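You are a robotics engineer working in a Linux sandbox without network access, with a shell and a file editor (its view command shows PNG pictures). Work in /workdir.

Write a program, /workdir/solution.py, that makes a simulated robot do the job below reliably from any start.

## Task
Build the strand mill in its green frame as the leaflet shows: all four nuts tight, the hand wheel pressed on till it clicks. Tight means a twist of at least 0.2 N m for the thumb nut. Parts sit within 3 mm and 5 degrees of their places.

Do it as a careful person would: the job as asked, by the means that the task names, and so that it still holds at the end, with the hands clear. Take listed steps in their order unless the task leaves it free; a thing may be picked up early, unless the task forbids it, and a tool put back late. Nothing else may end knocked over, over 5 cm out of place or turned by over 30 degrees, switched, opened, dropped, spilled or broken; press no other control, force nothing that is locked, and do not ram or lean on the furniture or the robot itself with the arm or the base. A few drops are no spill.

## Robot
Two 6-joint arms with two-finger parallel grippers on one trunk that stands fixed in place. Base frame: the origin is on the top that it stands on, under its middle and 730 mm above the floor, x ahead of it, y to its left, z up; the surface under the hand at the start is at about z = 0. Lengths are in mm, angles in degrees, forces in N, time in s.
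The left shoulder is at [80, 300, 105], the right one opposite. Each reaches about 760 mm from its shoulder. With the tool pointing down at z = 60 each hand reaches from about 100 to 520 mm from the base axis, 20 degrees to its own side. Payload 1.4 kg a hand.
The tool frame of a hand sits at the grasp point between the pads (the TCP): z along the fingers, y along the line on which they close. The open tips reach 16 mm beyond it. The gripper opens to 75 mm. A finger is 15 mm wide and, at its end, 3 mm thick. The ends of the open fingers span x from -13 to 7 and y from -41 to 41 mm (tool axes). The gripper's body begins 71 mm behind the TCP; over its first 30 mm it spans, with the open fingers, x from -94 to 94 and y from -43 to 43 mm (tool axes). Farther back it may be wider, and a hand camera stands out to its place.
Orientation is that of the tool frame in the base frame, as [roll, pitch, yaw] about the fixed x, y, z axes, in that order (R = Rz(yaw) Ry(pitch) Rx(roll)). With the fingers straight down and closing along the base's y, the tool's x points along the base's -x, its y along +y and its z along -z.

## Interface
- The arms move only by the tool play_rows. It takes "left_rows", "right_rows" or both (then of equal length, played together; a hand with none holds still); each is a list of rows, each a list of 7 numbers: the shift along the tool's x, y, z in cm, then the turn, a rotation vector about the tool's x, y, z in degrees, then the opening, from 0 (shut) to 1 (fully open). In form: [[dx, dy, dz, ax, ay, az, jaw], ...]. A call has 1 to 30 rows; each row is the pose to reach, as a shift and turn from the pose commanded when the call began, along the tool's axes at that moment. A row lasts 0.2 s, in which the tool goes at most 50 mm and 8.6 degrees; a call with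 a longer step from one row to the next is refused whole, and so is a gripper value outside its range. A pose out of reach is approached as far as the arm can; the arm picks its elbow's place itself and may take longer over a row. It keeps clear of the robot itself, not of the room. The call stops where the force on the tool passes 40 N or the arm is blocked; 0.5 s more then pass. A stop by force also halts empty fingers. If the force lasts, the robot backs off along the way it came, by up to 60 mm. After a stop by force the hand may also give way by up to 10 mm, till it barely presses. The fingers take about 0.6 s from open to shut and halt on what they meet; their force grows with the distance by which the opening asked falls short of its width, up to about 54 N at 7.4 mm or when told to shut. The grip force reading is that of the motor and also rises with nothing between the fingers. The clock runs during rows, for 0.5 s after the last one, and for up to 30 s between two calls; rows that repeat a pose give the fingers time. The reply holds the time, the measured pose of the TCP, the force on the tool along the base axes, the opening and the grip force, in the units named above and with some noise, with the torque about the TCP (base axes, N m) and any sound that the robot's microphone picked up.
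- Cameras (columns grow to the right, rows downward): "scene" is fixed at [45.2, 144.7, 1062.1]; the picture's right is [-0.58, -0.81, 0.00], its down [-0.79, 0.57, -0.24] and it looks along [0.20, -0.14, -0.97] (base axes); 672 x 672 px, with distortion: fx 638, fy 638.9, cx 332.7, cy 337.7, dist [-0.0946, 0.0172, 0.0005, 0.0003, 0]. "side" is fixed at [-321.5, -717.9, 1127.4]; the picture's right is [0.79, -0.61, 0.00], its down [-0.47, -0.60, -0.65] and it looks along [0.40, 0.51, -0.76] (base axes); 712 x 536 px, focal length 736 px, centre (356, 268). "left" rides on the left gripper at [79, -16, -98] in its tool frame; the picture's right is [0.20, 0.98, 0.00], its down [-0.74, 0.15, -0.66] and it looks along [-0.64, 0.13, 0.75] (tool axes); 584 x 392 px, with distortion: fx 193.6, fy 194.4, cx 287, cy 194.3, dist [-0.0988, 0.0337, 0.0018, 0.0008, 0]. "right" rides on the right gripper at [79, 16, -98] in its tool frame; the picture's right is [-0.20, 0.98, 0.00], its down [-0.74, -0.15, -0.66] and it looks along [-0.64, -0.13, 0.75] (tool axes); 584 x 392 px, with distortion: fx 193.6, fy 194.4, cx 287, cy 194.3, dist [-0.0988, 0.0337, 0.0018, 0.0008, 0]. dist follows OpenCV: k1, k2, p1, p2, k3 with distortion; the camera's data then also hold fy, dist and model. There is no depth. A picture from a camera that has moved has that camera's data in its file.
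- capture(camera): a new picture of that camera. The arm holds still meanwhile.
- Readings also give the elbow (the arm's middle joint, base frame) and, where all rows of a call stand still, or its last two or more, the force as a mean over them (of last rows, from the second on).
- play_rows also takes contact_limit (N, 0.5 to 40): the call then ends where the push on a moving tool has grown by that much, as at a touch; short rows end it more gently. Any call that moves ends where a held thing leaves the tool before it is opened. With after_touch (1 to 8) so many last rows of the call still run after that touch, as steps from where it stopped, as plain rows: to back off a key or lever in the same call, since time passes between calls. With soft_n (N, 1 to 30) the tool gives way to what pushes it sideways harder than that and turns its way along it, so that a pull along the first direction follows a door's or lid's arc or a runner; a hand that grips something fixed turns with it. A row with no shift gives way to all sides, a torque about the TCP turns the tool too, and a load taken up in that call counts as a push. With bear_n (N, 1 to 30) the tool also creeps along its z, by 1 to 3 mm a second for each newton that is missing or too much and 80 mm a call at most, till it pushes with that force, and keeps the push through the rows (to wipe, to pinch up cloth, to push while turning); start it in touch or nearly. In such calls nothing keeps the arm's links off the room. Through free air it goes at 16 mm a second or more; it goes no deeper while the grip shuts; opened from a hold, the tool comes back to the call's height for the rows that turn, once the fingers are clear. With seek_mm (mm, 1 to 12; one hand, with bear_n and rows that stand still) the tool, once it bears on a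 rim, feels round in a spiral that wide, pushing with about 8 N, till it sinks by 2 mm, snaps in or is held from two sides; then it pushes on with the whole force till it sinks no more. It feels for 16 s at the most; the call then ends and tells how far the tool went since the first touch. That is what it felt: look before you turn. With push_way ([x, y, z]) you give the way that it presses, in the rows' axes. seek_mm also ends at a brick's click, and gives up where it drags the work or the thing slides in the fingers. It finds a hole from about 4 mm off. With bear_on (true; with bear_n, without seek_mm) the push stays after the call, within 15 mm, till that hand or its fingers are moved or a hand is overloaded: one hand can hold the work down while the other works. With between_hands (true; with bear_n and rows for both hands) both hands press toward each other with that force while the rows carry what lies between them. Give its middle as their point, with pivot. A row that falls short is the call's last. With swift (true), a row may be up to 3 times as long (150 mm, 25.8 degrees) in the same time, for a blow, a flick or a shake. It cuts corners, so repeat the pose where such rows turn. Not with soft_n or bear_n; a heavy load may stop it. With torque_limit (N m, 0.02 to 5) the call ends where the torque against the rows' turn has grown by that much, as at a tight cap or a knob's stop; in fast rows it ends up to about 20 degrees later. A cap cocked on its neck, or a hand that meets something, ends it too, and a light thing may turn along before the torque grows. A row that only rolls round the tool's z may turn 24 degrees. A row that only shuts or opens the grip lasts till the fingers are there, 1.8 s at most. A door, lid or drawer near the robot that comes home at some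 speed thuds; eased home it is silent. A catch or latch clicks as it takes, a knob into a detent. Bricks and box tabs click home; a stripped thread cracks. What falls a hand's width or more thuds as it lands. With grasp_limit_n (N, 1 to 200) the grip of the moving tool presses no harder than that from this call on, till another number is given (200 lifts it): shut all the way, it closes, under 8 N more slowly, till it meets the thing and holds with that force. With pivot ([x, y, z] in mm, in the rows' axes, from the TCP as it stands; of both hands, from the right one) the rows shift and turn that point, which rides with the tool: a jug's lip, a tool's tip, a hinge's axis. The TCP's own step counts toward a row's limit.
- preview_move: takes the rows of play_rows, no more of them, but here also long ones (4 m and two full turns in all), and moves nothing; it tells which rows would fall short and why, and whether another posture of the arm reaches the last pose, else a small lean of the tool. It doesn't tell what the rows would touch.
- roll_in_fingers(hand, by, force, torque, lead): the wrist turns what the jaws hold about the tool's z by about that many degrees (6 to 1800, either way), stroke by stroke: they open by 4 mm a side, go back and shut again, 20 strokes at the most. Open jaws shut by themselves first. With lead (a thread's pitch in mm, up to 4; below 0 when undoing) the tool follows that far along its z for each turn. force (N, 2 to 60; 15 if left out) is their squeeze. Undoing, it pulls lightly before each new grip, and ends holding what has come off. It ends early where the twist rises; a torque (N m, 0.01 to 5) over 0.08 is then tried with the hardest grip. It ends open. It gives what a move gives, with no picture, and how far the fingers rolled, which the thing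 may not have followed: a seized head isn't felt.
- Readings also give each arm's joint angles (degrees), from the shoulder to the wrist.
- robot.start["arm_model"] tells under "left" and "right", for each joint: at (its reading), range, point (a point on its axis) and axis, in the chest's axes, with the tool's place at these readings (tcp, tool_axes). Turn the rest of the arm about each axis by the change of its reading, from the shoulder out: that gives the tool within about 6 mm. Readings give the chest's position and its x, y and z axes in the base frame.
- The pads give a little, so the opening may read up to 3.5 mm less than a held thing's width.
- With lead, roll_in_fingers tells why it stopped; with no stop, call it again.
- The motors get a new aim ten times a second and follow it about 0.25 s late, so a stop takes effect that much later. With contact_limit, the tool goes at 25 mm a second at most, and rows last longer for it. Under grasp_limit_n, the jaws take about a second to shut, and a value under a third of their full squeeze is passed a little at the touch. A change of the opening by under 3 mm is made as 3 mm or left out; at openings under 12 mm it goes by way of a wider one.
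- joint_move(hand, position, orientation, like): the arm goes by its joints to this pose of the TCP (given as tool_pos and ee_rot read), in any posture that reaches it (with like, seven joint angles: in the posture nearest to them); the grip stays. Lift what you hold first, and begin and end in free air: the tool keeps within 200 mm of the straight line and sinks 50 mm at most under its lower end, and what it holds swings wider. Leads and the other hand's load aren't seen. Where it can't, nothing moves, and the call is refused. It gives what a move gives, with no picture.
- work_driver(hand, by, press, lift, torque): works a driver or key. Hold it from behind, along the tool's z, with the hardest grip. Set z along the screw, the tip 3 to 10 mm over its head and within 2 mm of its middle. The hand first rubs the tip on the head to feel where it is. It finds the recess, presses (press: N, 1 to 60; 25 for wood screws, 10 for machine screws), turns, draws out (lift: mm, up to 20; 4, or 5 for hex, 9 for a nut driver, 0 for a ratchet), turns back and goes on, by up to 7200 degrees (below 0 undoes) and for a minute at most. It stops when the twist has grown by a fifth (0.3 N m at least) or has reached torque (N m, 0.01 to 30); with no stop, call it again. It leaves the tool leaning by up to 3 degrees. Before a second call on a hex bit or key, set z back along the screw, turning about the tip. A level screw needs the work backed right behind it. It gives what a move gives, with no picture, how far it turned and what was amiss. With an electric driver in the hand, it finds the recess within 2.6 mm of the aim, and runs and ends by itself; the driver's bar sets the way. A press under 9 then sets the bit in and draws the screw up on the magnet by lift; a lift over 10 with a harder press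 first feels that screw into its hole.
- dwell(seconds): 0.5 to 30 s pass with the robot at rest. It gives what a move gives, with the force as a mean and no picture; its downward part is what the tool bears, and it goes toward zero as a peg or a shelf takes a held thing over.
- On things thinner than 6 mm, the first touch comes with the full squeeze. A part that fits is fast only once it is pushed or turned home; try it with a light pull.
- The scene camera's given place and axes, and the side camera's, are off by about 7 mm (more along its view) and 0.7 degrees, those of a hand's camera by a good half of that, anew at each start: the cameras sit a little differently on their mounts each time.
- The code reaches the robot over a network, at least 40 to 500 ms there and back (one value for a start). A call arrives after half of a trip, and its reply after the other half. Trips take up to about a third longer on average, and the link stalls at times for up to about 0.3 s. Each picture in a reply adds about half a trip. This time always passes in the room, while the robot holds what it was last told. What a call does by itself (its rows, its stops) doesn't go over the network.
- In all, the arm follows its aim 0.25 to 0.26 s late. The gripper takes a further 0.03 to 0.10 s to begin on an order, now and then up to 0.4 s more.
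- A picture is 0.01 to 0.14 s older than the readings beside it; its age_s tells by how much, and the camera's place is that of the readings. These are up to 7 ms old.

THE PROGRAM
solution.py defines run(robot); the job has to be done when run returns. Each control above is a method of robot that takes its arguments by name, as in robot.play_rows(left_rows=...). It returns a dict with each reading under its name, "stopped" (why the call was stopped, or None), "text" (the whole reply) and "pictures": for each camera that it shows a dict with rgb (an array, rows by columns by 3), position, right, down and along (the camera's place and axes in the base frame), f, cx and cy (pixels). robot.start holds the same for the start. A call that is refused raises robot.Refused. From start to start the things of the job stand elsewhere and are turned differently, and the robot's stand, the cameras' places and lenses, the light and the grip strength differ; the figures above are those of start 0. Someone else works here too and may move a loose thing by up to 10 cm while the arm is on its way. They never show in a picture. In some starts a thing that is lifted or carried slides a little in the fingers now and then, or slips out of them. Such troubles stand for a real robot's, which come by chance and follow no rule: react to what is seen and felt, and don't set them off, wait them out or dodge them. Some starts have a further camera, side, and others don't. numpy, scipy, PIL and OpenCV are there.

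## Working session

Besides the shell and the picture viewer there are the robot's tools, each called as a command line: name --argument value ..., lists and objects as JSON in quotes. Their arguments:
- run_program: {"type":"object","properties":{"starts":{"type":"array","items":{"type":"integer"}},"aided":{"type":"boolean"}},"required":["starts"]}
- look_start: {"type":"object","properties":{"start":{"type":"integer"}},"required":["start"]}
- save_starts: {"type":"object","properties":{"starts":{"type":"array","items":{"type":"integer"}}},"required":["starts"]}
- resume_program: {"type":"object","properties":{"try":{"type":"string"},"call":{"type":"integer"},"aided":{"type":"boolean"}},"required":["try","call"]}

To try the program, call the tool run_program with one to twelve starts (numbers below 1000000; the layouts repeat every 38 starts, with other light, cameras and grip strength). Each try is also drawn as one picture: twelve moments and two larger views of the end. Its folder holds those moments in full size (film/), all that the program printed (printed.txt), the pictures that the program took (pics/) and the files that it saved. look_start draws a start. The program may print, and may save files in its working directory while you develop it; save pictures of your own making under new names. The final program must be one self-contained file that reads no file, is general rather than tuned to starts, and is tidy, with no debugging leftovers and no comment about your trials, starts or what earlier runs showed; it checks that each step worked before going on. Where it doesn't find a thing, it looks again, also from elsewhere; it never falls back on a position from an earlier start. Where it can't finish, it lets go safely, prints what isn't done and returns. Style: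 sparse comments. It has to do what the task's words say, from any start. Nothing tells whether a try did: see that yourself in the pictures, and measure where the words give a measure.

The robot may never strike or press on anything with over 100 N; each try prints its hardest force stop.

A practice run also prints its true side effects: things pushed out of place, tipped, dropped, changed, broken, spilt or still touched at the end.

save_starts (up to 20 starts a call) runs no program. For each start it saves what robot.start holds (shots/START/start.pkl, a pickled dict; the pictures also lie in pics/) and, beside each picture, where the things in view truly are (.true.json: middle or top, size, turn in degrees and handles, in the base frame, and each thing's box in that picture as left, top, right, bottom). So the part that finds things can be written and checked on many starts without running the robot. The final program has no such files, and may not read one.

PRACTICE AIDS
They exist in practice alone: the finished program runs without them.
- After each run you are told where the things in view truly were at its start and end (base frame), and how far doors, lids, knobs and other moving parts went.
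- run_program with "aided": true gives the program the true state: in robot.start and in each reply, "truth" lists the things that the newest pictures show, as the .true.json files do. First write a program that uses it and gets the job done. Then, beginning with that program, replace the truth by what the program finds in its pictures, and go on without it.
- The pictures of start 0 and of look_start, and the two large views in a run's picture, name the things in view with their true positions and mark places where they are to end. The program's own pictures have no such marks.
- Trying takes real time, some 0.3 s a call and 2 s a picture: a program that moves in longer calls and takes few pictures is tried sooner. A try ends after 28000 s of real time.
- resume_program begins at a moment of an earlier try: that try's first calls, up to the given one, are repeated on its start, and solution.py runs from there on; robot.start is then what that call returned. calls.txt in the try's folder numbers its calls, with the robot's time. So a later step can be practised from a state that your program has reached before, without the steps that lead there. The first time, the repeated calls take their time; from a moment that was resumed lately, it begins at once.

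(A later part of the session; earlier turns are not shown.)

View /workdir/m1.png

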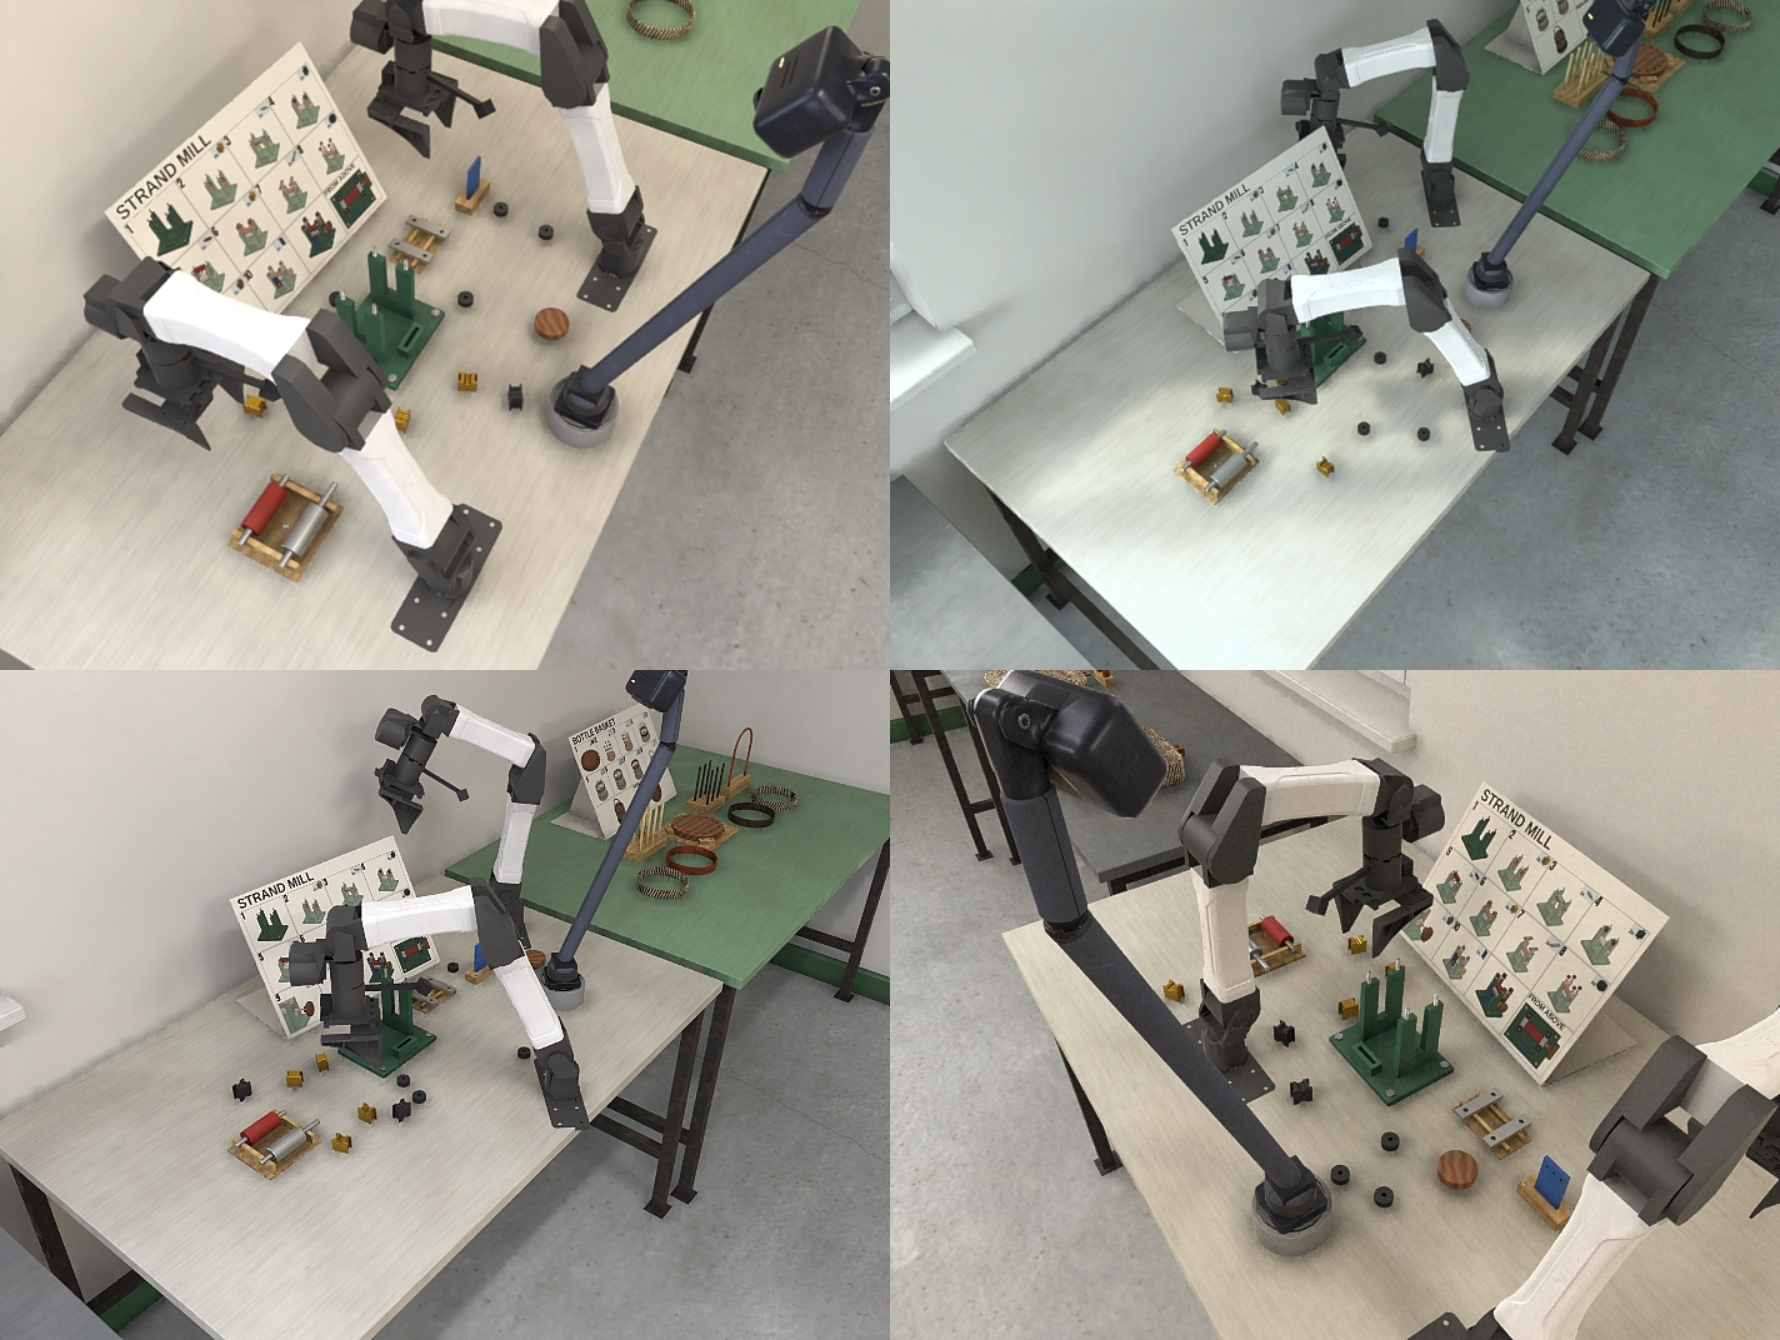

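```bash
mkdir -p /workdir/dev && cd /workdir/dev && cat > kin.py <<'EOF'
import numpy as np
from scipy.spatial.transform import Rotation as Rot

def rotv(v):
    return Rot.from_rotvec(v).as_matrix()
def rpy(a):
    return Rot.from_euler('xyz', a, degrees=True).as_matrix()
def Rz(d):
    return rotv([0,0,np.radians(d)])
def Ry(d):
    return rotv([0,np.radians(d),0])
def Rx(d):
    return rotv([np.radians(d),0,0])
def pose(R,p):
    T=np.eye(4);T[:3,:3]=R;T[:3,3]=p;return T
DOWN=np.diag([-1.,1,-1])
J=[0,1,3,4,5,6]
class Chain:
    def __init__(s,m,chest):
        s.at=np.array(m['at'])[J]; s.rng=np.array(m['range'])[J]
        s.pt=np.array(m['point'])[J]+chest; s.ax=np.array(m['axis'])[J]
        s.ax/=np.linalg.norm(s.ax,axis=1)[:,None]
        u,_,v=np.linalg.svd(np.array(m['tool_axes']).T)
        s.T0=pose(u@v,np.array(m['tcp'])+chest)
    def fk(s,q,full=False):
        T=np.eye(4);P=[];A=[]
        for i in range(6):
            P.append(T[:3,:3]@s.pt[i]+T[:3,3]);A.append(T[:3,:3]@s.ax[i])
            R=rotv(s.ax[i]*np.radians(q[i]-s.at[i]))
            T=T@pose(R,s.pt[i]-R@s.pt[i])
        T=T@s.T0
        return (T,np.array(P),np.array(A)) if full else T
    def ik(s,T,q=None,clip=False):
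        if q is None:
            q=s.at.copy(); d=T[:3,3]-s.pt[0]; q[0]=np.degrees(np.arctan2(d[1],d[0]))*s.ax[0][2]
        q=np.array(q,float)
        for it in range(60):
            F,P,A=s.fk(q,True)
            e=np.r_[T[:3,3]-F[:3,3],200*Rot.from_matrix(T[:3,:3]@F[:3,:3].T).as_rotvec()]
            if np.linalg.norm(e)<0.01:break
            Jm=np.vstack([np.cross(A,F[:3,3]-P).T,200*A.T])
            d=np.degrees(np.linalg.solve(Jm.T@Jm+25*np.eye(6),Jm.T@e))
            q+=d*min(1,25/np.abs(d).max())
            if clip:q=np.clip(q,s.rng[:,0],s.rng[:,1])
        return q,np.linalg.norm(e)
EOF
python3 -c "
from kin import *
import pickle
s=pickle.load(open('../shots/0/start.pkl','rb'))
c=Chain(s['arm_model']['left'],np.array([0,0,105.]))
print(c.fk(c.at))
np.set_printoptions(precision=0,suppress=True,linewidth=200)
for yaw in (0,90):
  print('yaw',yaw,'rows z, cols r: J4 needed (nan unreachable)')
  for z in (10,60,100,140,160,180,200,230):
    row=[]
    for r in range(100,601,50):
        q,e=c.ik(pose(Rz(yaw)@DOWN,[60+r,300,z]))
        row.append(q[3] if e<1 else np.nan)
    print(z,np.array(row))
for r in range(50,601,50):
    print(r,c.ik(pose(DOWN,[60+r,300,10])),c.ik(pose(DOWN,[60+r,300,140])))
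"
```

```text
[[-9.99973720e-01 -5.23931574e-03  5.01095424e-03  3.98900000e+02]
 [-5.26031570e-03  9.99977399e-01 -4.18685299e-03  2.97500000e+02]
 [-4.98890475e-03 -4.21310216e-03 -9.99978680e-01  1.25500000e+02]
 [ 0.00000000e+00  0.00000000e+00  0.00000000e+00  1.00000000e+00]]
yaw 0 rows z, cols r: J4 needed (nan unreachable)
10 [54. 49. 48. 49. 52. 57. 65. 77. nan nan nan]
60 [68. 63. 61. 61. 63. 68. 75. 92. nan nan nan]
100 [77. 72. 70. 70. 72. 76. 85. nan nan nan nan]
140 [86. 81. 79. 79. 81. 86. 97. nan nan nan nan]
160 [ 90.  86.  84.  84.  86.  91. 111.  nan  nan  nan  nan]
180 [94. 90. 88. 88. 91. 97. nan nan nan nan nan]
200 [ 98.  95.  93.  93.  96. 104.  nan  nan  nan  nan  nan]
230 [105. 101. 100. 101. 105.  nan  nan  nan  nan  nan  nan]
yaw 90 rows z, cols r: J4 needed (nan unreachable)
10 [60. 53. 49. 48. 50. 53. 58. 66. 80. nan nan]
60 [73. 66. 62. 60. 61. 64. 69. 77. nan nan nan]
100 [82. 76. 72. 70. 70. 73. 78. 87. nan nan nan]
140 [ 90.  85.  81.  79.  79.  82.  87. 102.  nan  nan  nan]
160 [94. 89. 85. 83. 84. 87. 93. nan nan nan nan]
180 [98. 93. 90. 88. 89. 92. 99. nan nan nan nan]
200 [102.  97.  94.  93.  93.  97. 107.  nan  nan  nan  nan]
230 [108. 104. 101. 100. 101. 107.  nan  nan  nan  nan  nan]
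50 (array([ -0., -41., 157.,  64.,  90.,  -0.]), np.float64(0.00042091166289720436)) (array([ -0., -39., 127.,  93.,  90.,  -0.]), np.float64(0.0006584644961124954))
100 (array([ -0., -25., 150.,  54.,  90.,  -0.]), np.float64(0.000775843268470298)) (array([ -0., -28., 122.,  86.,  90.,  -0.]), np.float64(2.8019620419726492e-05))
150 (array([ -0., -11., 142.,  49.,  90.,  -0.]), np.float64(3.1084186710547985e-05)) (array([ -0., -17., 116.,  81.,  90.,  -0.]), np.float64(0.00220700675253849))
200 (array([ -0.,   0., 132.,  48.,  90.,  -0.]), np.float64(0.0020445831709459726)) (array([ -0.,  -6., 107.,  79.,  90.,  -0.]), np.float64(9.010318755975173e-05))
250 (array([ -0.,  11., 120.,  49.,  90.,  -0.]), np.float64(0.0002522824355658705)) (array([-0.,  5., 96., 79., 90., -0.]), np.float64(0.0009781361310518127))
300 (array([ -0.,  21., 107.,  52.,  90.,  -0.]), np.float64(5.820414342412163e-05)) (array([-0., 16., 83., 81., 90., -0.]), np.float64(8.088813192219561e-05))
350 (array([-0., 31., 92., 57., 90., -0.]), np.float64(0.004526770331996156)) (array([-0., 28., 66., 86., 90., -0.]), np.float64(5.818087518504651e-05))
400 (array([-0., 42., 73., 65., 90., -0.]), np.float64(0.0076697017550150315)) (array([-0., 46., 37., 97., 90., -0.]), np.float64(0.0024266903132770658))
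450 (array([-0., 57., 46., 77., 90., -0.]), np.float64(0.003068621103360358)) (array([ -0.,  55.,  24., 101.,  90.,  -0.]), np.float64(34.52464271163578))
500 (array([-0., 66., 31., 83., 90., -0.]), np.float64(27.22505857702846)) (array([-0., 57., 24., 98., 90., -0.]), np.float64(76.4078727355911))
550 (array([-0., 69., 26., 83., 90., -0.]), np.float64(74.62744536939458)) (array([-0., 59., 24., 95., 90., -0.]), np.float64(118.96472600459032))
600 (array([-0., 72., 24., 82., 90., -0.]), np.float64(121.41257962491179)) (array([-0., 61., 24., 93., 90., -0.]), np.float64(162.1120505972116))
```

```bash
cd /workdir/dev && cat > base.py <<'EOF'
import pickle, time
LOG=[]
class Bot:
    def __init__(s,robot):
        s.r=robot; s.last=robot.start
        s.cmd={h:s.read(h) for h in('left','right')}
        s.jaw={h:s.last[h+'_finger_gap']/75 for h in s.cmd}
        s.chain={h:Chain(robot.start['arm_model'][h],np.array([0,0,105.])) for h in s.cmd}
        LOG.append(('start',{},robot.start))
    def call(s,name,tag='',**k):
        t=time.time()
        r=getattr(s.r,name)(**k)
        LOG.append((name+':'+tag,dict(k,cmd={h:s.cmd[h].copy() for h in s.cmd}),r))
        if 'left_tool_pos' in r: s.last=r
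        s.dt=time.time()-t
        return r
    def read(s,h):
        return pose(rpy(s.last[h+'_ee_rot']),s.last[h+'_tool_pos'])
    def go(s,h,T,jaw=None,step=30,turn=7,hold=1,**k):
        if jaw is not None: s.jaw[h]=jaw
        while True:
            D=np.linalg.inv(s.cmd[h])@T
            v=Rot.from_matrix(D[:3,:3]).as_rotvec(degrees=True)
            n=max(1,int(np.ceil(max(np.linalg.norm(D[:3,3])/step,np.linalg.norm(v)/turn))))
            m=min(n,30-hold)
            rows=[[*map(float,D[:3,3]*(i/n)/10),*map(float,v*i/n),min(1.,float(s.jaw[h]))] for i in range(1,m+1)]
            s.cmd[h]=s.cmd[h]@pose(rotv(np.radians(v*m/n)),D[:3,3]*m/n)
            r=s.call('play_rows',**{h+'_rows':rows+[rows[-1]]*hold},**k)
            if m==n or r['stopped']: return r
def look_at(target,az,tilt,dist,roll=0):
    R=Rz(az)@Ry(-tilt)@Rz(roll)@DOWN
    return pose(R,np.array(target)-R[:,2]*dist)
def save():
    pickle.dump(LOG,open('log.pkl','wb'))
EOF
cat > e1.py <<'EOF'
def run(robot):
    np.set_printoptions(precision=2,suppress=True,linewidth=200)
    b=Bot(robot)
    print([k for k in dir(robot) if not k.startswith('_')])
    print(robot.start.get('truth'))
    try:
        h='left'
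        def show(r):
            E=np.linalg.inv(b.cmd[h])@b.read(h)
            print('dt %.1f'%b.dt,r['time_s'],r['stopped'],list(r['pictures']),b.read(h)[:3,3]-b.cmd[h][:3,3],Rot.from_matrix(E[:3,:3]).as_rotvec(degrees=True),r[h+'_joint angles'],r[h+'_ft_force'])
        r=b.go(h,look_at([380,300,190],0,20,0));show(r);print(r['text'])
        r=b.call('capture',camera='scene');print(b.dt,r.keys(),r['text'])
        r=b.call('capture',camera='left');print(b.dt,r['text'])
        for T in [look_at([330,125,180],-30,20,0),look_at([330,125,180],-30,45,0),look_at([330,125,180],0,45,0),look_at([330,170,170],-60,45,0),look_at([330,170,170],-90,30,0),look_at([330,170,170],-90,50,0),look_at([400,125,180],0,45,0),look_at([430,125,180],0,80,0),look_at([430,200,180],0,80,0),look_at([430,50,180],0,80,0)]:
            r=b.go(h,T);show(r)
            r=b.call('capture',camera='left')
        print(r.get('truth'))
    finally:
        save()
EOF
cat kin.py base.py e1.py > ../solution.py
```

```text
(no output)
```

run_program --starts '[4]' --aided true

```text
start 4: the program ran to its end; ended at 29 s after 23 calls; force stops 1, the hardest at 40 N; side effects: none; picture: runs/004_start4/film.png
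truly, at the start (base frame, mm): brass bearing block middle [283.0, -14.0, 13.0], turned 134.0 degrees; black spacer block middle [443.0, 13.0, 16.0], turned -7.0 degrees; brass bearing block middle [341.0, 252.0, 13.0], turned -84.0 degrees; brass bearing block middle [433.0, 88.0, 13.0], turned -9.0 degrees; black spacer block middle [502.0, 403.0, 16.0], turned -126.0 degrees; brass bearing block middle [432.0, 296.0, 13.0], turned -72.0 degrees; steel roller middle [253.0, 434.0, 25.0], turned 0.0 degrees; red rubber roller middle [317.0, 445.0, 25.0], turned 0.0 degrees; clamp bar middle [365.0, -46.0, 18.0], turned -90.0 degrees; clamp bar middle [365.0, -104.0, 18.0], turned -90.0 degrees; blue strand guide middle [335.0, -210.0, 46.0], turned -90.0 degrees; thumb nut middle [224.0, 245.0, 8.0], turned -168.0 degrees; thumb nut middle [207.0, -237.0, 8.0], turned 31.0 degrees; thumb nut middle [47.0, -150.0, 8.0], turned 86.0 degrees; thumb nut middle [462.0, -172.0, 8.0], turned -126.0 degrees; wooden hand wheel middle [477.0, -243.0, 16.0], turned 168.0 degrees
truly, at the end (base frame, mm): brass bearing block middle [283.0, -14.0, 13.0], turned 134.0 degrees; black spacer block middle [443.0, 13.0, 16.0], turned -7.0 degrees; brass bearing block middle [341.0, 252.0, 13.0], turned -84.0 degrees; brass bearing block middle [433.0, 88.0, 13.0], turned -9.0 degrees; black spacer block middle [502.0, 403.0, 16.0], turned -126.0 degrees; brass bearing block middle [432.0, 296.0, 13.0], turned -72.0 degrees; steel roller middle [253.0, 434.0, 25.0], turned 0.0 degrees; red rubber roller middle [317.0, 445.0, 25.0], turned 0.0 degrees; clamp bar middle [365.0, -46.0, 18.0], turned -90.0 degrees; clamp bar middle [365.0, -104.0, 18.0], turned -90.0 degrees;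 blue strand guide middle [335.0, -210.0, 46.0], turned -90.0 degrees; thumb nut middle [224.0, 245.0, 8.0], turned -168.0 degrees; thumb nut middle [207.0, -237.0, 8.0], turned 31.0 degrees; thumb nut middle [47.0, -150.0, 8.0], turned 86.0 degrees; thumb nut middle [462.0, -172.0, 8.0], turned -126.0 degrees; wooden hand wheel middle [477.0, -243.0, 16.0], turned 168.0 degrees
s now the measured one [] [ -0.9 -44.6   7.4] [  7.54  -0.55 -16.96] [27.4, -19.5, 0.0, 144.2, -25.9, 109.8, 21.1] [-0.7, 1.0, -0.1]
dt 0.4 28.5 None [] [-10.3  30.6  25.6] [-5.7   2.4  10.61] [49.7, -2.8, 0.0, 120.7, -7.5, 144.1, 5.0] [7.7, 31.6, 8.2]
[{'name': 'brass bearing block', 'centre': [283.0, -14.0, 13.0], 'size': [19.0, 29.0, 26.0], 'yaw': 134.0, 'tilt': 0, 'foot_top_z': [0.0, 26.0]}, {'name': 'black spacer block', 'centre': [443.0, 13.0, 16.0], 'size': [19.0, 29.0, 31.0], 'yaw': -7.0, 'tilt': 0, 'foot_top_z': [0.0, 31.0]}, {'name': 'brass bearing block', 'centre': [341.0, 252.0, 13.0], 'size': [19.0, 29.0, 26.0], 'yaw': -84.0, 'tilt': 180, 'foot_top_z': [0.0, 26.0]}, {'name': 'brass bearing block', 'centre': [433.0, 88.0, 13.0], 'size': [19.0, 29.0, 26.0], 'yaw': -9.0, 'tilt': 0, 'foot_top_z': [0.0, 26.0]}, {'name': 'black spacer block', 'centre': [502.0, 403.0, 16.0], 'size': [19.0, 29.0, 31.0], 'yaw': -126.0, 'tilt': 0, 'foot_top_z': [0.0, 31.0]}, {'name': 'brass bearing block', 'centre': [432.0, 296.0, 13.0], 'size': [19.0, 29.0, 26.0], 'yaw': -72.0, 'tilt': 180, 'foot_top_z': [0.0, 26.0]}, {'name': 'steel roller', 'centre': [253.0, 434.0, 25.0], 'size': [30.0, 30.0, 135.0], 'yaw': 0.0, 'tilt': 90, 'foot_top_z': [7.0, 43.0]}, {'name': 'red rubber roller', 'centre': [317.0, 445.0, 25.0], 'size': [30.0, 30.0, 114.0], 'yaw': 0.0, 'tilt': 90, 'foot_top_z': [7.0, 43.0]}, {'name': 'clamp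 bar', 'centre': [365.0, -46.0, 18.0], 'size': [18.0, 76.0, 8.0], 'yaw': -90.0, 'tilt': 0, 'foot_top_z': [14.0, 22.0]}, {'name': 'clamp bar', 'centre': [365.0, -104.0, 18.0], 'size': [18.0, 76.0, 8.0], 'yaw': -90.0, 'tilt': 0, 'foot_top_z': [14.0, 22.0]}, {'name': 'blue strand guide', 'centre': [335.0, -210.0, 46.0], 'size': [40.0, 6.0, 82.0], 'yaw': -90.0, 'tilt': 0, 'foot_top_z': [5.0, 87.0]}, {'name': 'thumb nut', 'centre': [224.0, 245.0, 8.0], 'size': [26.0, 26.0, 16.0], 'yaw': -168.0, 'tilt': 0, 'foot_top_z': [0.0, 16.0]}, {'name': 'thumb nut', 'centre': [207.0, -237.0, 8.0], 'size': [26.0, 26.0, 16.0], 'yaw': 31.0, 'tilt': 0, 'foot_top_z': [0.0, 16.0]}, {'name': 'thumb nut', 'centre': [47.0, -150.0, 8.0], 'size': [26.0, 26.0, 16.0], 'yaw': 86.0, 'tilt': 0, 'foot_top_z': [0.0, 16.0]}, {'name': 'thumb nut', 'centre': [462.0, -172.0, 8.0], 'size': [26.0, 26.0, 16.0], 'yaw': -126.0, 'tilt': 0, 'foot_top_z': [0.0, 16.0]}, {'name': 'wooden hand wheel', 'centre': [477.0, -243.0, 16.0], 'size': [54.0, 54.0, 32.0], 'yaw': 168.0, 'tilt': 0, 'foot_top_z': [0.0, 32.0]}]
```

```bash
ls -R /workdir/runs | tail -70
```

```text
/workdir/runs/003_start1:
pics

/workdir/runs/003_start1/pics:
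000_left.json
000_left.png
000_right.json
000_right.png
000_scene.json
000_scene.png
000_side.json
000_side.png

/workdir/runs/004_start4:
calls.txt
film
film.png
log.pkl
pics
printed.txt
solution.py

/workdir/runs/004_start4/film:
00_0s.png
01_2s.png
02_2s.png
03_7s.png
04_7s.png
05_13s.png
06_13s.png
07_21s.png
08_21s.png
09_28s.png
10_28s.png
11_29s.png

/workdir/runs/004_start4/pics:
000_left.json
000_left.png
000_right.json
000_right.png
000_scene.json
000_scene.png
000_side.json
000_side.png
002_scene.json
002_scene.png
003_left.json
003_left.png
005_left.json
005_left.png
008_left.json
008_left.png
010_left.json
010_left.png
013_left.json
013_left.png
015_left.json
015_left.png
017_left.json
017_left.png
020_left.json
020_left.png
022_left.json
022_left.png
024_left.json
024_left.png
027_left.json
027_left.png
```

```bash
cd /workdir/runs/004_start4; cut -c1-400 printed.txt; cat calls.txt | cut -c1-150 | head -30
```

```text
['Refused', 'start']
[{'name': 'brass bearing block', 'centre': [283.0, -14.0, 13.0], 'size': [19.0, 29.0, 26.0], 'yaw': 134.0, 'tilt': 0, 'foot_top_z': [0.0, 26.0]}, {'name': 'black spacer block', 'centre': [443.0, 13.0, 16.0], 'size': [19.0, 29.0, 31.0], 'yaw': -7.0, 'tilt': 0, 'foot_top_z': [0.0, 31.0]}, {'name': 'brass bearing block', 'centre': [341.0, 252.0, 13.0], 'size': [19.0, 29.0, 26.0], 'yaw': -84.0, 'tilt'
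dt 0.3 1.5 None [] [-0.3 -0.8 -1.7] [ 0.13  0.4  -0.47] [0.0, 3.4, 0.0, 86.4, 70.6, 89.8, 0.4] [2.4, 0.4, 0.6]
time_s: 1.5
left_tool_pos: [379.7, 299.2, 188.3]
left_ee_rot: [-179.7, 19.6, -179.5]
left_ft_force: [2.4, 0.4, 0.6]
left_wrist_torque: [-0.04, 0.01, 0.02]
left_finger_gap: 74.9
left_finger_force: 0.0
left_joint angles: [0.0, 3.4, 0.0, 86.4, 70.6, 89.8, 0.4]
left_elbow: [96.0, 300.1, 368.9]
right_tool_pos: [396.9, -297.6, 129.8]
right_ee_rot: [179.8, -0.6, -179.9]
right_ft_force: [-0.1, 0.7, 0.7]
right_wrist_torque: [0.0, 0.0, 0.01]
right_finger_gap: 74.9
right_finger_force: 0.1
right_joint angles: [0.3, 25.3, 0.0, 72.6, 82.7, 89.8, 0.2]
right_elbow: [193.2, -298.9, 344.0]
left joints allow a turn about the tool's z of: [120.0, -120.0]
chest position: [-0.0, 0.1, 105.0]
chest axes: [[1.0, 0.0, 0.0], [0.0, 1.0, 0.0], [0.0, 0.0, 1.0]]
0.6465609073638916 dict_keys(['stopped', 'text', 'taken', 'truth', 'pictures']) taken
0.45308446884155273 taken
dt 0.6 4.8 None [] [-0.2  0.   1.1] [0.13 0.1  0.09] [33.1, 3.2, 0.0, 88.3, 68.6, 90.9, 2.8] [0.4, -0.6, 0.3]
dt 0.4 7.1 None [] [-1.2  0.3 -0.1] [ 0.42  0.3  -0.29] [33.8, -19.4, 0.0, 116.9, 37.9, 92.3, 3.0] [1.3, -0.3, 1.1]
dt 0.4 9.6 None [] [ 0.3 -0.6  0.7] [ 0.48 -0.2   0.28] [43.6, -13.5, 0.0, 111.2, 46.0, 118.9, 33.4] [-1.5, 3.8, -2.6]
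dt 0.6 12.8 None [] [0.9 0.5 0.6] [-0.34 -0.3  -0.14] [13.5, -17.9, 0.0, 116.4, 46.3, 59.3, -36.2] [-1.8, 0.2, -1.5]
dt 0.4 15.3 None [] [ 0.8 -1.2  0.1] [-0.1  -0.2  -0.35] [17.5, 0.4, 0.0, 94.3, 75.3, 61.3, -69.5] [-1.9, 0.1, -0.9]
dt 0.4 17.3 None [] [-0.5  1.  -0.6] [-0.26  0.5  -0.39] [6.6, -2.4, 0.0, 102.7, 71.7, 41.0, -79.2] [2.9, -0.4, 0.9]
dt 0.8 21.4 None [] [ 0.5 -0.6  1. ] [ 0.38 -0.2   0.28] [34.5, -2.5, 0.0, 102.2, 40.5, 113.4, 25.5] [-1.8, 0.3, 0.0]
dt 0.4 23.9 None [] [-1.1 -0.5 -0.4] [ 0.23  0.19 -0.35] [39.3, -11.0, 0.0, 137.0, -23.0, 128.3, 8.5] [-0.1, 0.9, 1.6]
dt 0.4 26.0 stopped in row 4 (left hand): the force on the tool passed its limit at 40 N (the readings are from after the stop); the commanded pose is now the measured one [] [ -0.9 -44.6   7.4] [  7.54  -0.55 -16.96] [27.4, -19.5, 0.0, 144.2, -25.9, 109.8, 21.1] [-0.7, 1.0, -0.1]
dt 0.4 28.5 None [] [-10.3  30.6  25.6] [-5.7   2.4  10.61] [49.7, -2.8, 0.0, 120.7, -7.5, 144.1, 5.0] [7.7, 31.6, 8.2]
[{'name': 'brass bearing block', 'centre': [283.0, -14.0, 13.0], 'size': [19.0, 29.0, 26.0], 'yaw': 134.0, 'tilt': 0, 'foot_top_z': [0.0, 26.0]}, {'name': 'black spacer block', 'centre': [443.0, 13.0, 16.0], 'size': [19.0, 29.0, 31.0], 'yaw': -7.0, 'tilt': 0, 'foot_top_z': [0.0, 31.0]}, {'name': 'brass bearing block', 'centre': [341.0, 252.0, 13.0], 'size': [19.0, 29.0, 26.0], 'yaw': -84.0, 'tilt'
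1 1.5 s play_rows
2 1.8 s capture
3 2.3 s capture
4 4.8 s play_rows
5 5.1 s capture
6 7.1 s play_rows
7 7.4 s capture
8 9.6 s play_rows
9 9.8 s capture
10 12.8 s play_rows
11 13.1 s capture
12 15.3 s play_rows
13 15.6 s capture
14 17.3 s play_rows
15 17.6 s capture
16 21.4 s play_rows
17 21.7 s capture
18 23.9 s play_rows
19 24.2 s capture
20 26.0 s play_rows
21 26.3 s capture
22 28.5 s play_rows
23 28.8 s capture
```

View /workdir/runs/004_start4/film.png

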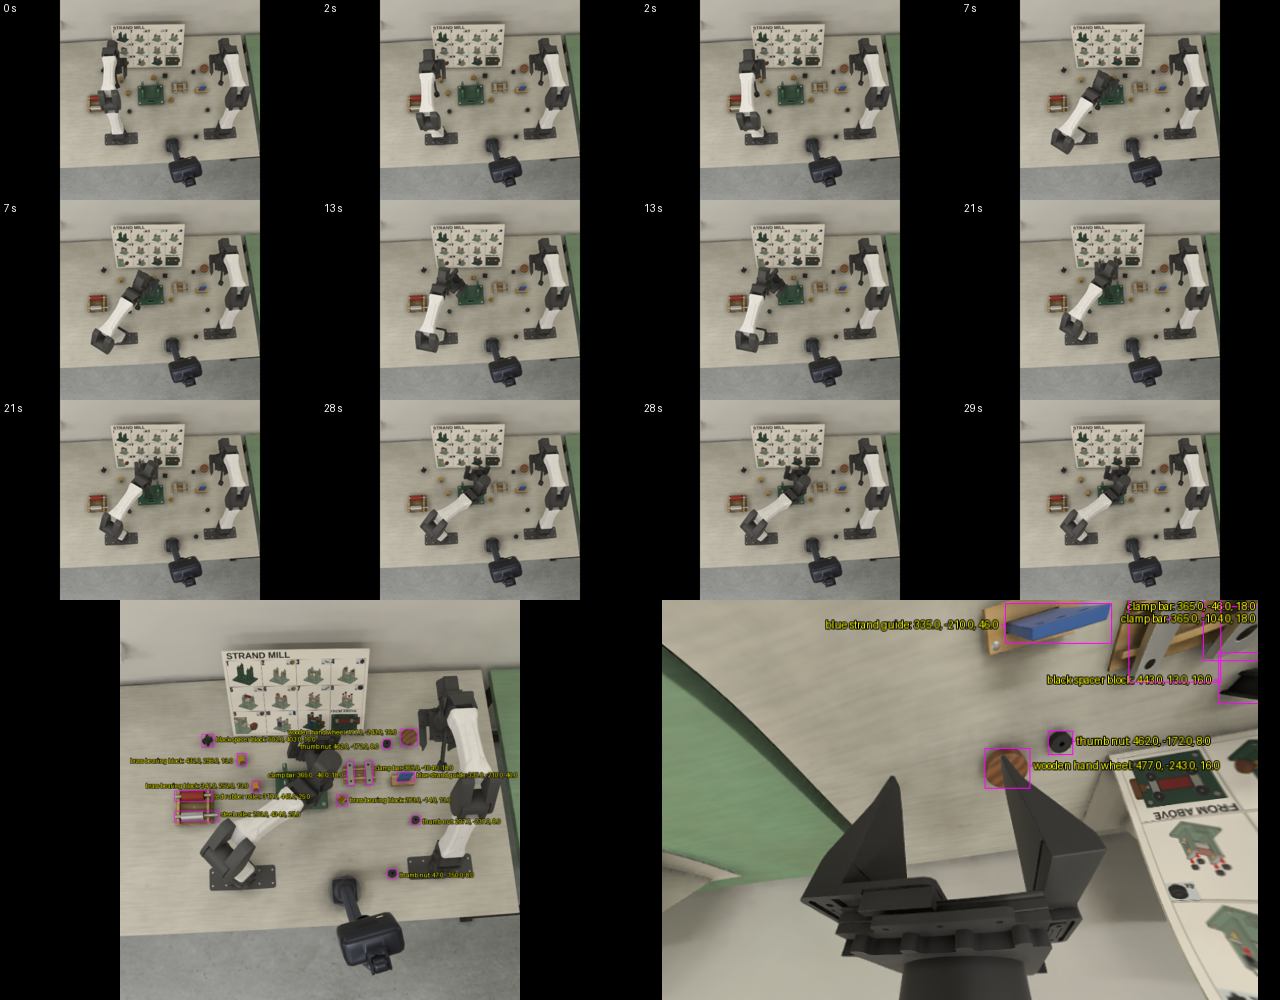

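```bash
cd /workdir; cat > dev/mont.py <<'EOF'
import sys,cv2,numpy as np
def mont(ims,cols,out='/workdir/m1.png'):
    h=max(i.shape[0] for i in ims);w=max(i.shape[1] for i in ims)
    rows=(len(ims)+cols-1)//cols
    M=np.zeros((rows*h,cols*w,3),np.uint8)
    for k,i in enumerate(ims):
        M[k//cols*h:k//cols*h+i.shape[0],k%cols*w:k%cols*w+i.shape[1]]=i
    cv2.imwrite(out,M)
def label(i,t):
    i=np.ascontiguousarray(i);cv2.putText(i,str(t),(3,14),cv2.FONT_HERSHEY_SIMPLEX,.5,(0,0,0),3);cv2.putText(i,str(t),(3,14),cv2.FONT_HERSHEY_SIMPLEX,.5,(0,255,255),1);return i
if __name__=='__main__':
    cols=int(sys.argv[1]);sc=float(sys.argv[2])
    mont([label(cv2.resize(cv2.imread(f),None,fx=sc,fy=sc,interpolation=cv2.INTER_CUBIC),f.split('/')[-1]) for f in sys.argv[3:]],cols)
EOF
python3 dev/mont.py 3 1 runs/004_start4/pics/0{03,05,08,10,13,15,17,20,22}_left.png
```

```text
(no output)
```

View /workdir/m1.png

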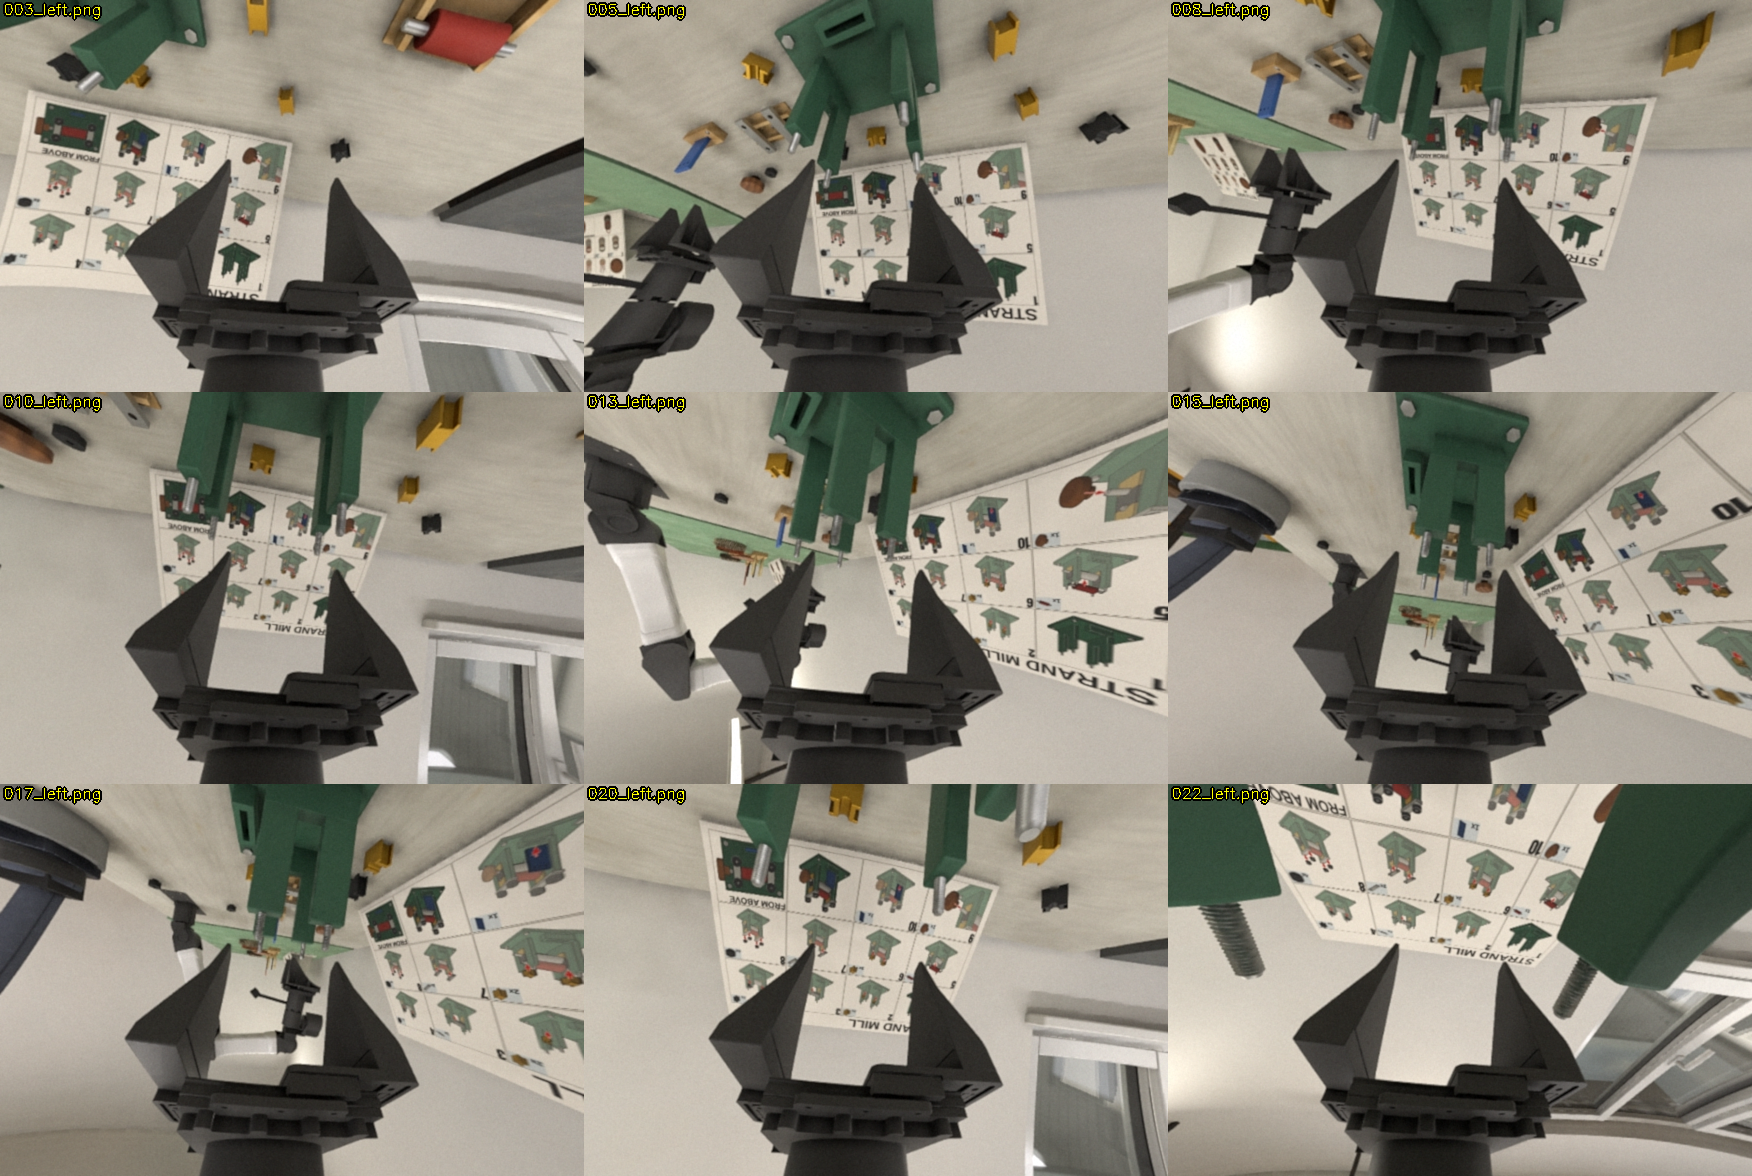

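```bash
cd /workdir/dev && cat > e2.py <<'EOF'
def run(robot):
    np.set_printoptions(precision=2,suppress=True,linewidth=200)
    b=Bot(robot)
    try:
        def view(h,target,az,tilt,dist,ang,roll=0,up=None):
            R=Rz(az)@Ry(-tilt)@Rz(roll)@DOWN
            c=np.array([79,-16 if h=='left' else 16,-98.])
            d=np.array([-np.sin(np.radians(ang)),0.1 if h=='left' else -0.1,np.cos(np.radians(ang))])
            T=pose(R,np.array(target)-R@(c+d*dist))
            q,e=b.chain[h].ik(T,clip=True)
            if e>1: print('unreach',target,az,tilt);return
            if up:
                U=b.cmd[h].copy();U[2,3]=max(U[2,3],up);b.go(h,U)
                U=T.copy();U[2,3]=max(U[2,3],up);r=b.go(h,U)
            r=b.go(h,T)
            if r['stopped']:
                print(r['stopped']); b.cmd[h]=b.read(h)
            b.call('capture',camera=h);print(len(LOG),T[:3,3])
        h='left'
        b.go(h,look_at([380,300,190],0,20,0),jaw=1)
        # tower top
        for az,t,d,a in [(-20,15,55,12),(-50,15,55,12),(-85,15,55,12),(10,15,55,12)]:
            view(h,[330,170,122],az,t,d,a,up=170)
        for az,t,d,a in [(-85,30,75,20),(-60,30,75,20)]:
            view(h,[330,170,100],az,t,d,a,up=170)
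        # brass block
        for az,t,d,a in [(0,35,55,12),(30,35,55,12),(60,30,60,12),(90,30,60,12),(0,0,105,8)]:
            view(h,[341,252,13],az,t,d,a,up=90)
        for az,t,d,a in [(0,35,55,12),(30,35,55,12),(60,30,60,12),(-20,30,60,12)]:
            view(h,[502,403,16],az,t,d,a,up=90)
        for az,t,d,a in [(0,15,100,12),(60,15,100,12),(-40,15,100,12),(20,30,100,25)]:
            view(h,[285,440,25],az,t,d,a,up=110)
        b.go(h,look_at([300,400,190],20,20,0))
        h='right'
        b.go(h,look_at([380,-300,190],0,20,0),jaw=1)
        for az,t,d,a in [(30,35,55,12),(60,35,55,12),(0,30,60,12),(90,30,60,12),(45,0,105,8)]:
            view(h,[283,-14,13],az,t,d,a,up=150)
        for az,t,d,a in [(30,20,85,12),(60,20,85,12)]:
            view(h,[365,-75,18],az,t,d,a,up=150)
        for az,t,d,a in [(0,15,110,25),(70,15,110,25)]:
            view(h,[335,-210,46],az,t,d,a,up=150)
        for az,t,d,a in [(-30,42,65,20),(0,20,80,12)]:
            view(h,[477,-243,16],az,t,d,a,up=150)
        for az,t,d,a in [(30,30,60,12),(0,0,105,8)]:
            view(h,[207,-237,8],az,t,d,a,up=150)
    finally:
        save()
EOF
cat kin.py base.py e2.py > ../solution.py
```

```text
(no output)
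```

run_program --starts '[4]'

```text
start 4: the program ran to its end; ended at 204 s after 131 calls; force stops 22, the hardest at 55 N; side effects: sm guide is still touched; picture: runs/005_start4/film.png
truly, at the start (base frame, mm): brass bearing block middle [283.0, -14.0, 13.0], turned 134.0 degrees; black spacer block middle [443.0, 13.0, 16.0], turned -7.0 degrees; brass bearing block middle [341.0, 252.0, 13.0], turned -84.0 degrees; brass bearing block middle [433.0, 88.0, 13.0], turned -9.0 degrees; black spacer block middle [502.0, 403.0, 16.0], turned -126.0 degrees; brass bearing block middle [432.0, 296.0, 13.0], turned -72.0 degrees; steel roller middle [253.0, 434.0, 25.0], turned 0.0 degrees; red rubber roller middle [317.0, 445.0, 25.0], turned 0.0 degrees; clamp bar middle [365.0, -46.0, 18.0], turned -90.0 degrees; clamp bar middle [365.0, -104.0, 18.0], turned -90.0 degrees; blue strand guide middle [335.0, -210.0, 46.0], turned -90.0 degrees; thumb nut middle [224.0, 245.0, 8.0], turned -168.0 degrees; thumb nut middle [207.0, -237.0, 8.0], turned 31.0 degrees; thumb nut middle [47.0, -150.0, 8.0], turned 86.0 degrees; thumb nut middle [462.0, -172.0, 8.0], turned -126.0 degrees; wooden hand wheel middle [477.0, -243.0, 16.0], turned 168.0 degrees
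truly, at the end (base frame, mm): brass bearing block middle [283.0, -14.0, 13.0], turned 134.0 degrees; black spacer block middle [443.0, 13.0, 16.0], turned -7.0 degrees; brass bearing block middle [341.0, 252.0, 13.0], turned -84.0 degrees; brass bearing block middle [433.0, 88.0, 13.0], turned -9.0 degrees; black spacer block middle [502.0, 403.0, 16.0], turned -126.0 degrees; brass bearing block middle [431.0, 298.0, 13.0], turned -74.0 degrees; steel roller middle [253.0, 434.0, 25.0], turned 0.0 degrees; red rubber roller middle [317.0, 445.0, 25.0], turned 180.0 degrees; clamp bar middle [365.0, -46.0, 18.0], turned -90.0 degrees; clamp bar middle [365.0, -104.0, 18.0], turned -90.0 degrees; blue strand guide middle [339.0, -208.0, 47.0], turned -90.0 degrees; thumb nut middle [224.0, 245.0, 8.0], turned -168.0 degrees; thumb nut middle [207.0, -237.0, 8.0], turned 31.0 degrees; thumb nut middle [47.0, -150.0, 8.0], turned 86.0 degrees; thumb nut middle [462.0, -172.0, 8.0], turned -126.0 degrees; wooden hand wheel middle [477.0, -243.0, 16.0], turned 168.0 degrees
pose is now the measured one
30 [421.7  262.5   15.55]
stopped in row 4 (left hand): the force on the tool passed its limit at 41 N (the readings are from after the stop); the commanded pose is now the measured one
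34 [405.64 301.44  15.55]
stopped in row 4 (left hand): the force on the tool passed its limit at 40 N (the readings are from after the stop); the commanded pose is now the measured one
38 [370.97 323.92  12.22]
stopped in row 3 (left hand): the force on the tool passed its limit at 40 N (the readings are from after the stop); the commanded pose is now the measured one
42 [331.   329.27  12.22]
46 [405.39 257.5   18.98]
50 [582.7  413.5   18.55]
54 [566.64 452.44  18.55]
58 [531.97 474.92  15.22]
62 [578.03 385.97  15.22]
66 [341.27 446.    39.89]
70 [307.94 491.73  39.89]
74 [331.96 408.42  39.89]
78 [316.31 457.78  36.99]
stopped in row 6 (right hand): the force on the tool passed its limit at 40 N (the readings are from after the stop); the commanded pose is now the measured one
84 [358.14  17.26  15.55]
stopped in row 3 (right hand): the force on the tool passed its limit at 40 N (the readings are from after the stop); the commanded pose is now the measured one
88 [332.44  50.64  15.55]
stopped in row 3 (right hand): the force on the tool passed its limit at 40 N (the readings are from after the stop); the commanded pose is now the measured one
92 [360.27 -24.    12.22]
stopped in row 3 (right hand): the force on the tool passed its limit at 40 N (the readings are from after the stop); the commanded pose is now the measured one
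96 [293.    63.27  12.22]
stopped in row 3 (right hand): the force on the tool passed its limit at 40 N (the readings are from after the stop); the commanded pose is now the measured one
100 [332.42  27.64  18.98]
stopped in row 3 (right hand): the force on the tool passed its limit at 55 N (the readings are from after the stop); the commanded pose is now the measured one
104 [423.06 -50.14  25.01]
stopped in row 4 (right hand): the force on the tool passed its limit at 53 N (the readings are from after the stop); the commanded pose is now the measured one
108 [402.85 -24.44  25.01]
112 [ 365.97 -215.     56.05]
116 [ 350.29 -182.61   56.05]
120 [ 530.18 -284.67   26.55]
124 [ 542.36 -251.     18.77]
128 [ 278.92 -207.03    7.22]
stopped in row 6 (right hand): the force on the tool passed its limit at 52 N (the readings are from after the stop); the commanded pose is now the measured one
132 [ 271.39 -242.5    13.98]
```

```bash
cd /workdir; head -14 runs/005_start4/printed.txt | cut -c1-100; ls runs/005_start4/pics/*.png | xargs -n1 basename | tr '\n' ' '; python3 dev/mont.py 3 1 $(ls runs/005_start4/pics/*_left.png | sed -n 2,16p)
```

```text
6 [405.67 153.63  96.79]
10 [387.35 117.99  96.79]
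stopped in row 4 (left hand): the force on the tool passed its limit at 40 N (the readings are from 
14 [347.15  94.5   96.79]
18 [403.71 193.66  96.79]
22 [343.69 111.01 102.84]
26 [367.34 122.32 102.84]
stopped in row 4 (left hand): the force on the tool passed its limit at 44 N (the readings are from 
30 [421.7  262.5   15.55]
stopped in row 4 (left hand): the force on the tool passed its limit at 41 N (the readings are from 
34 [405.64 301.44  15.55]
stopped in row 4 (left hand): the force on the tool passed its limit at 40 N (the readings are from 
38 [370.97 323.92  12.22]
stopped in row 3 (left hand): the force on the tool passed its limit at 40 N (the readings are from 
000_left.png 000_right.png 000_scene.png 000_side.png 006_left.png 011_left.png 016_left.png 021_left.png 026_left.png 031_left.png 036_left.png 041_left.png 046_left.png 051_left.png 056_left.png 061_left.png 066_left.png 071_left.png 076_left.png 081_left.png 086_left.png 091_left.png 096_left.png 103_right.png 108_right.png 113_right.png 117_right.png 122_right.png 127_right.png 131_right.png 136_right.png 141_right.png 146_right.png 150_right.png 155_right.png 159_right.png 
```

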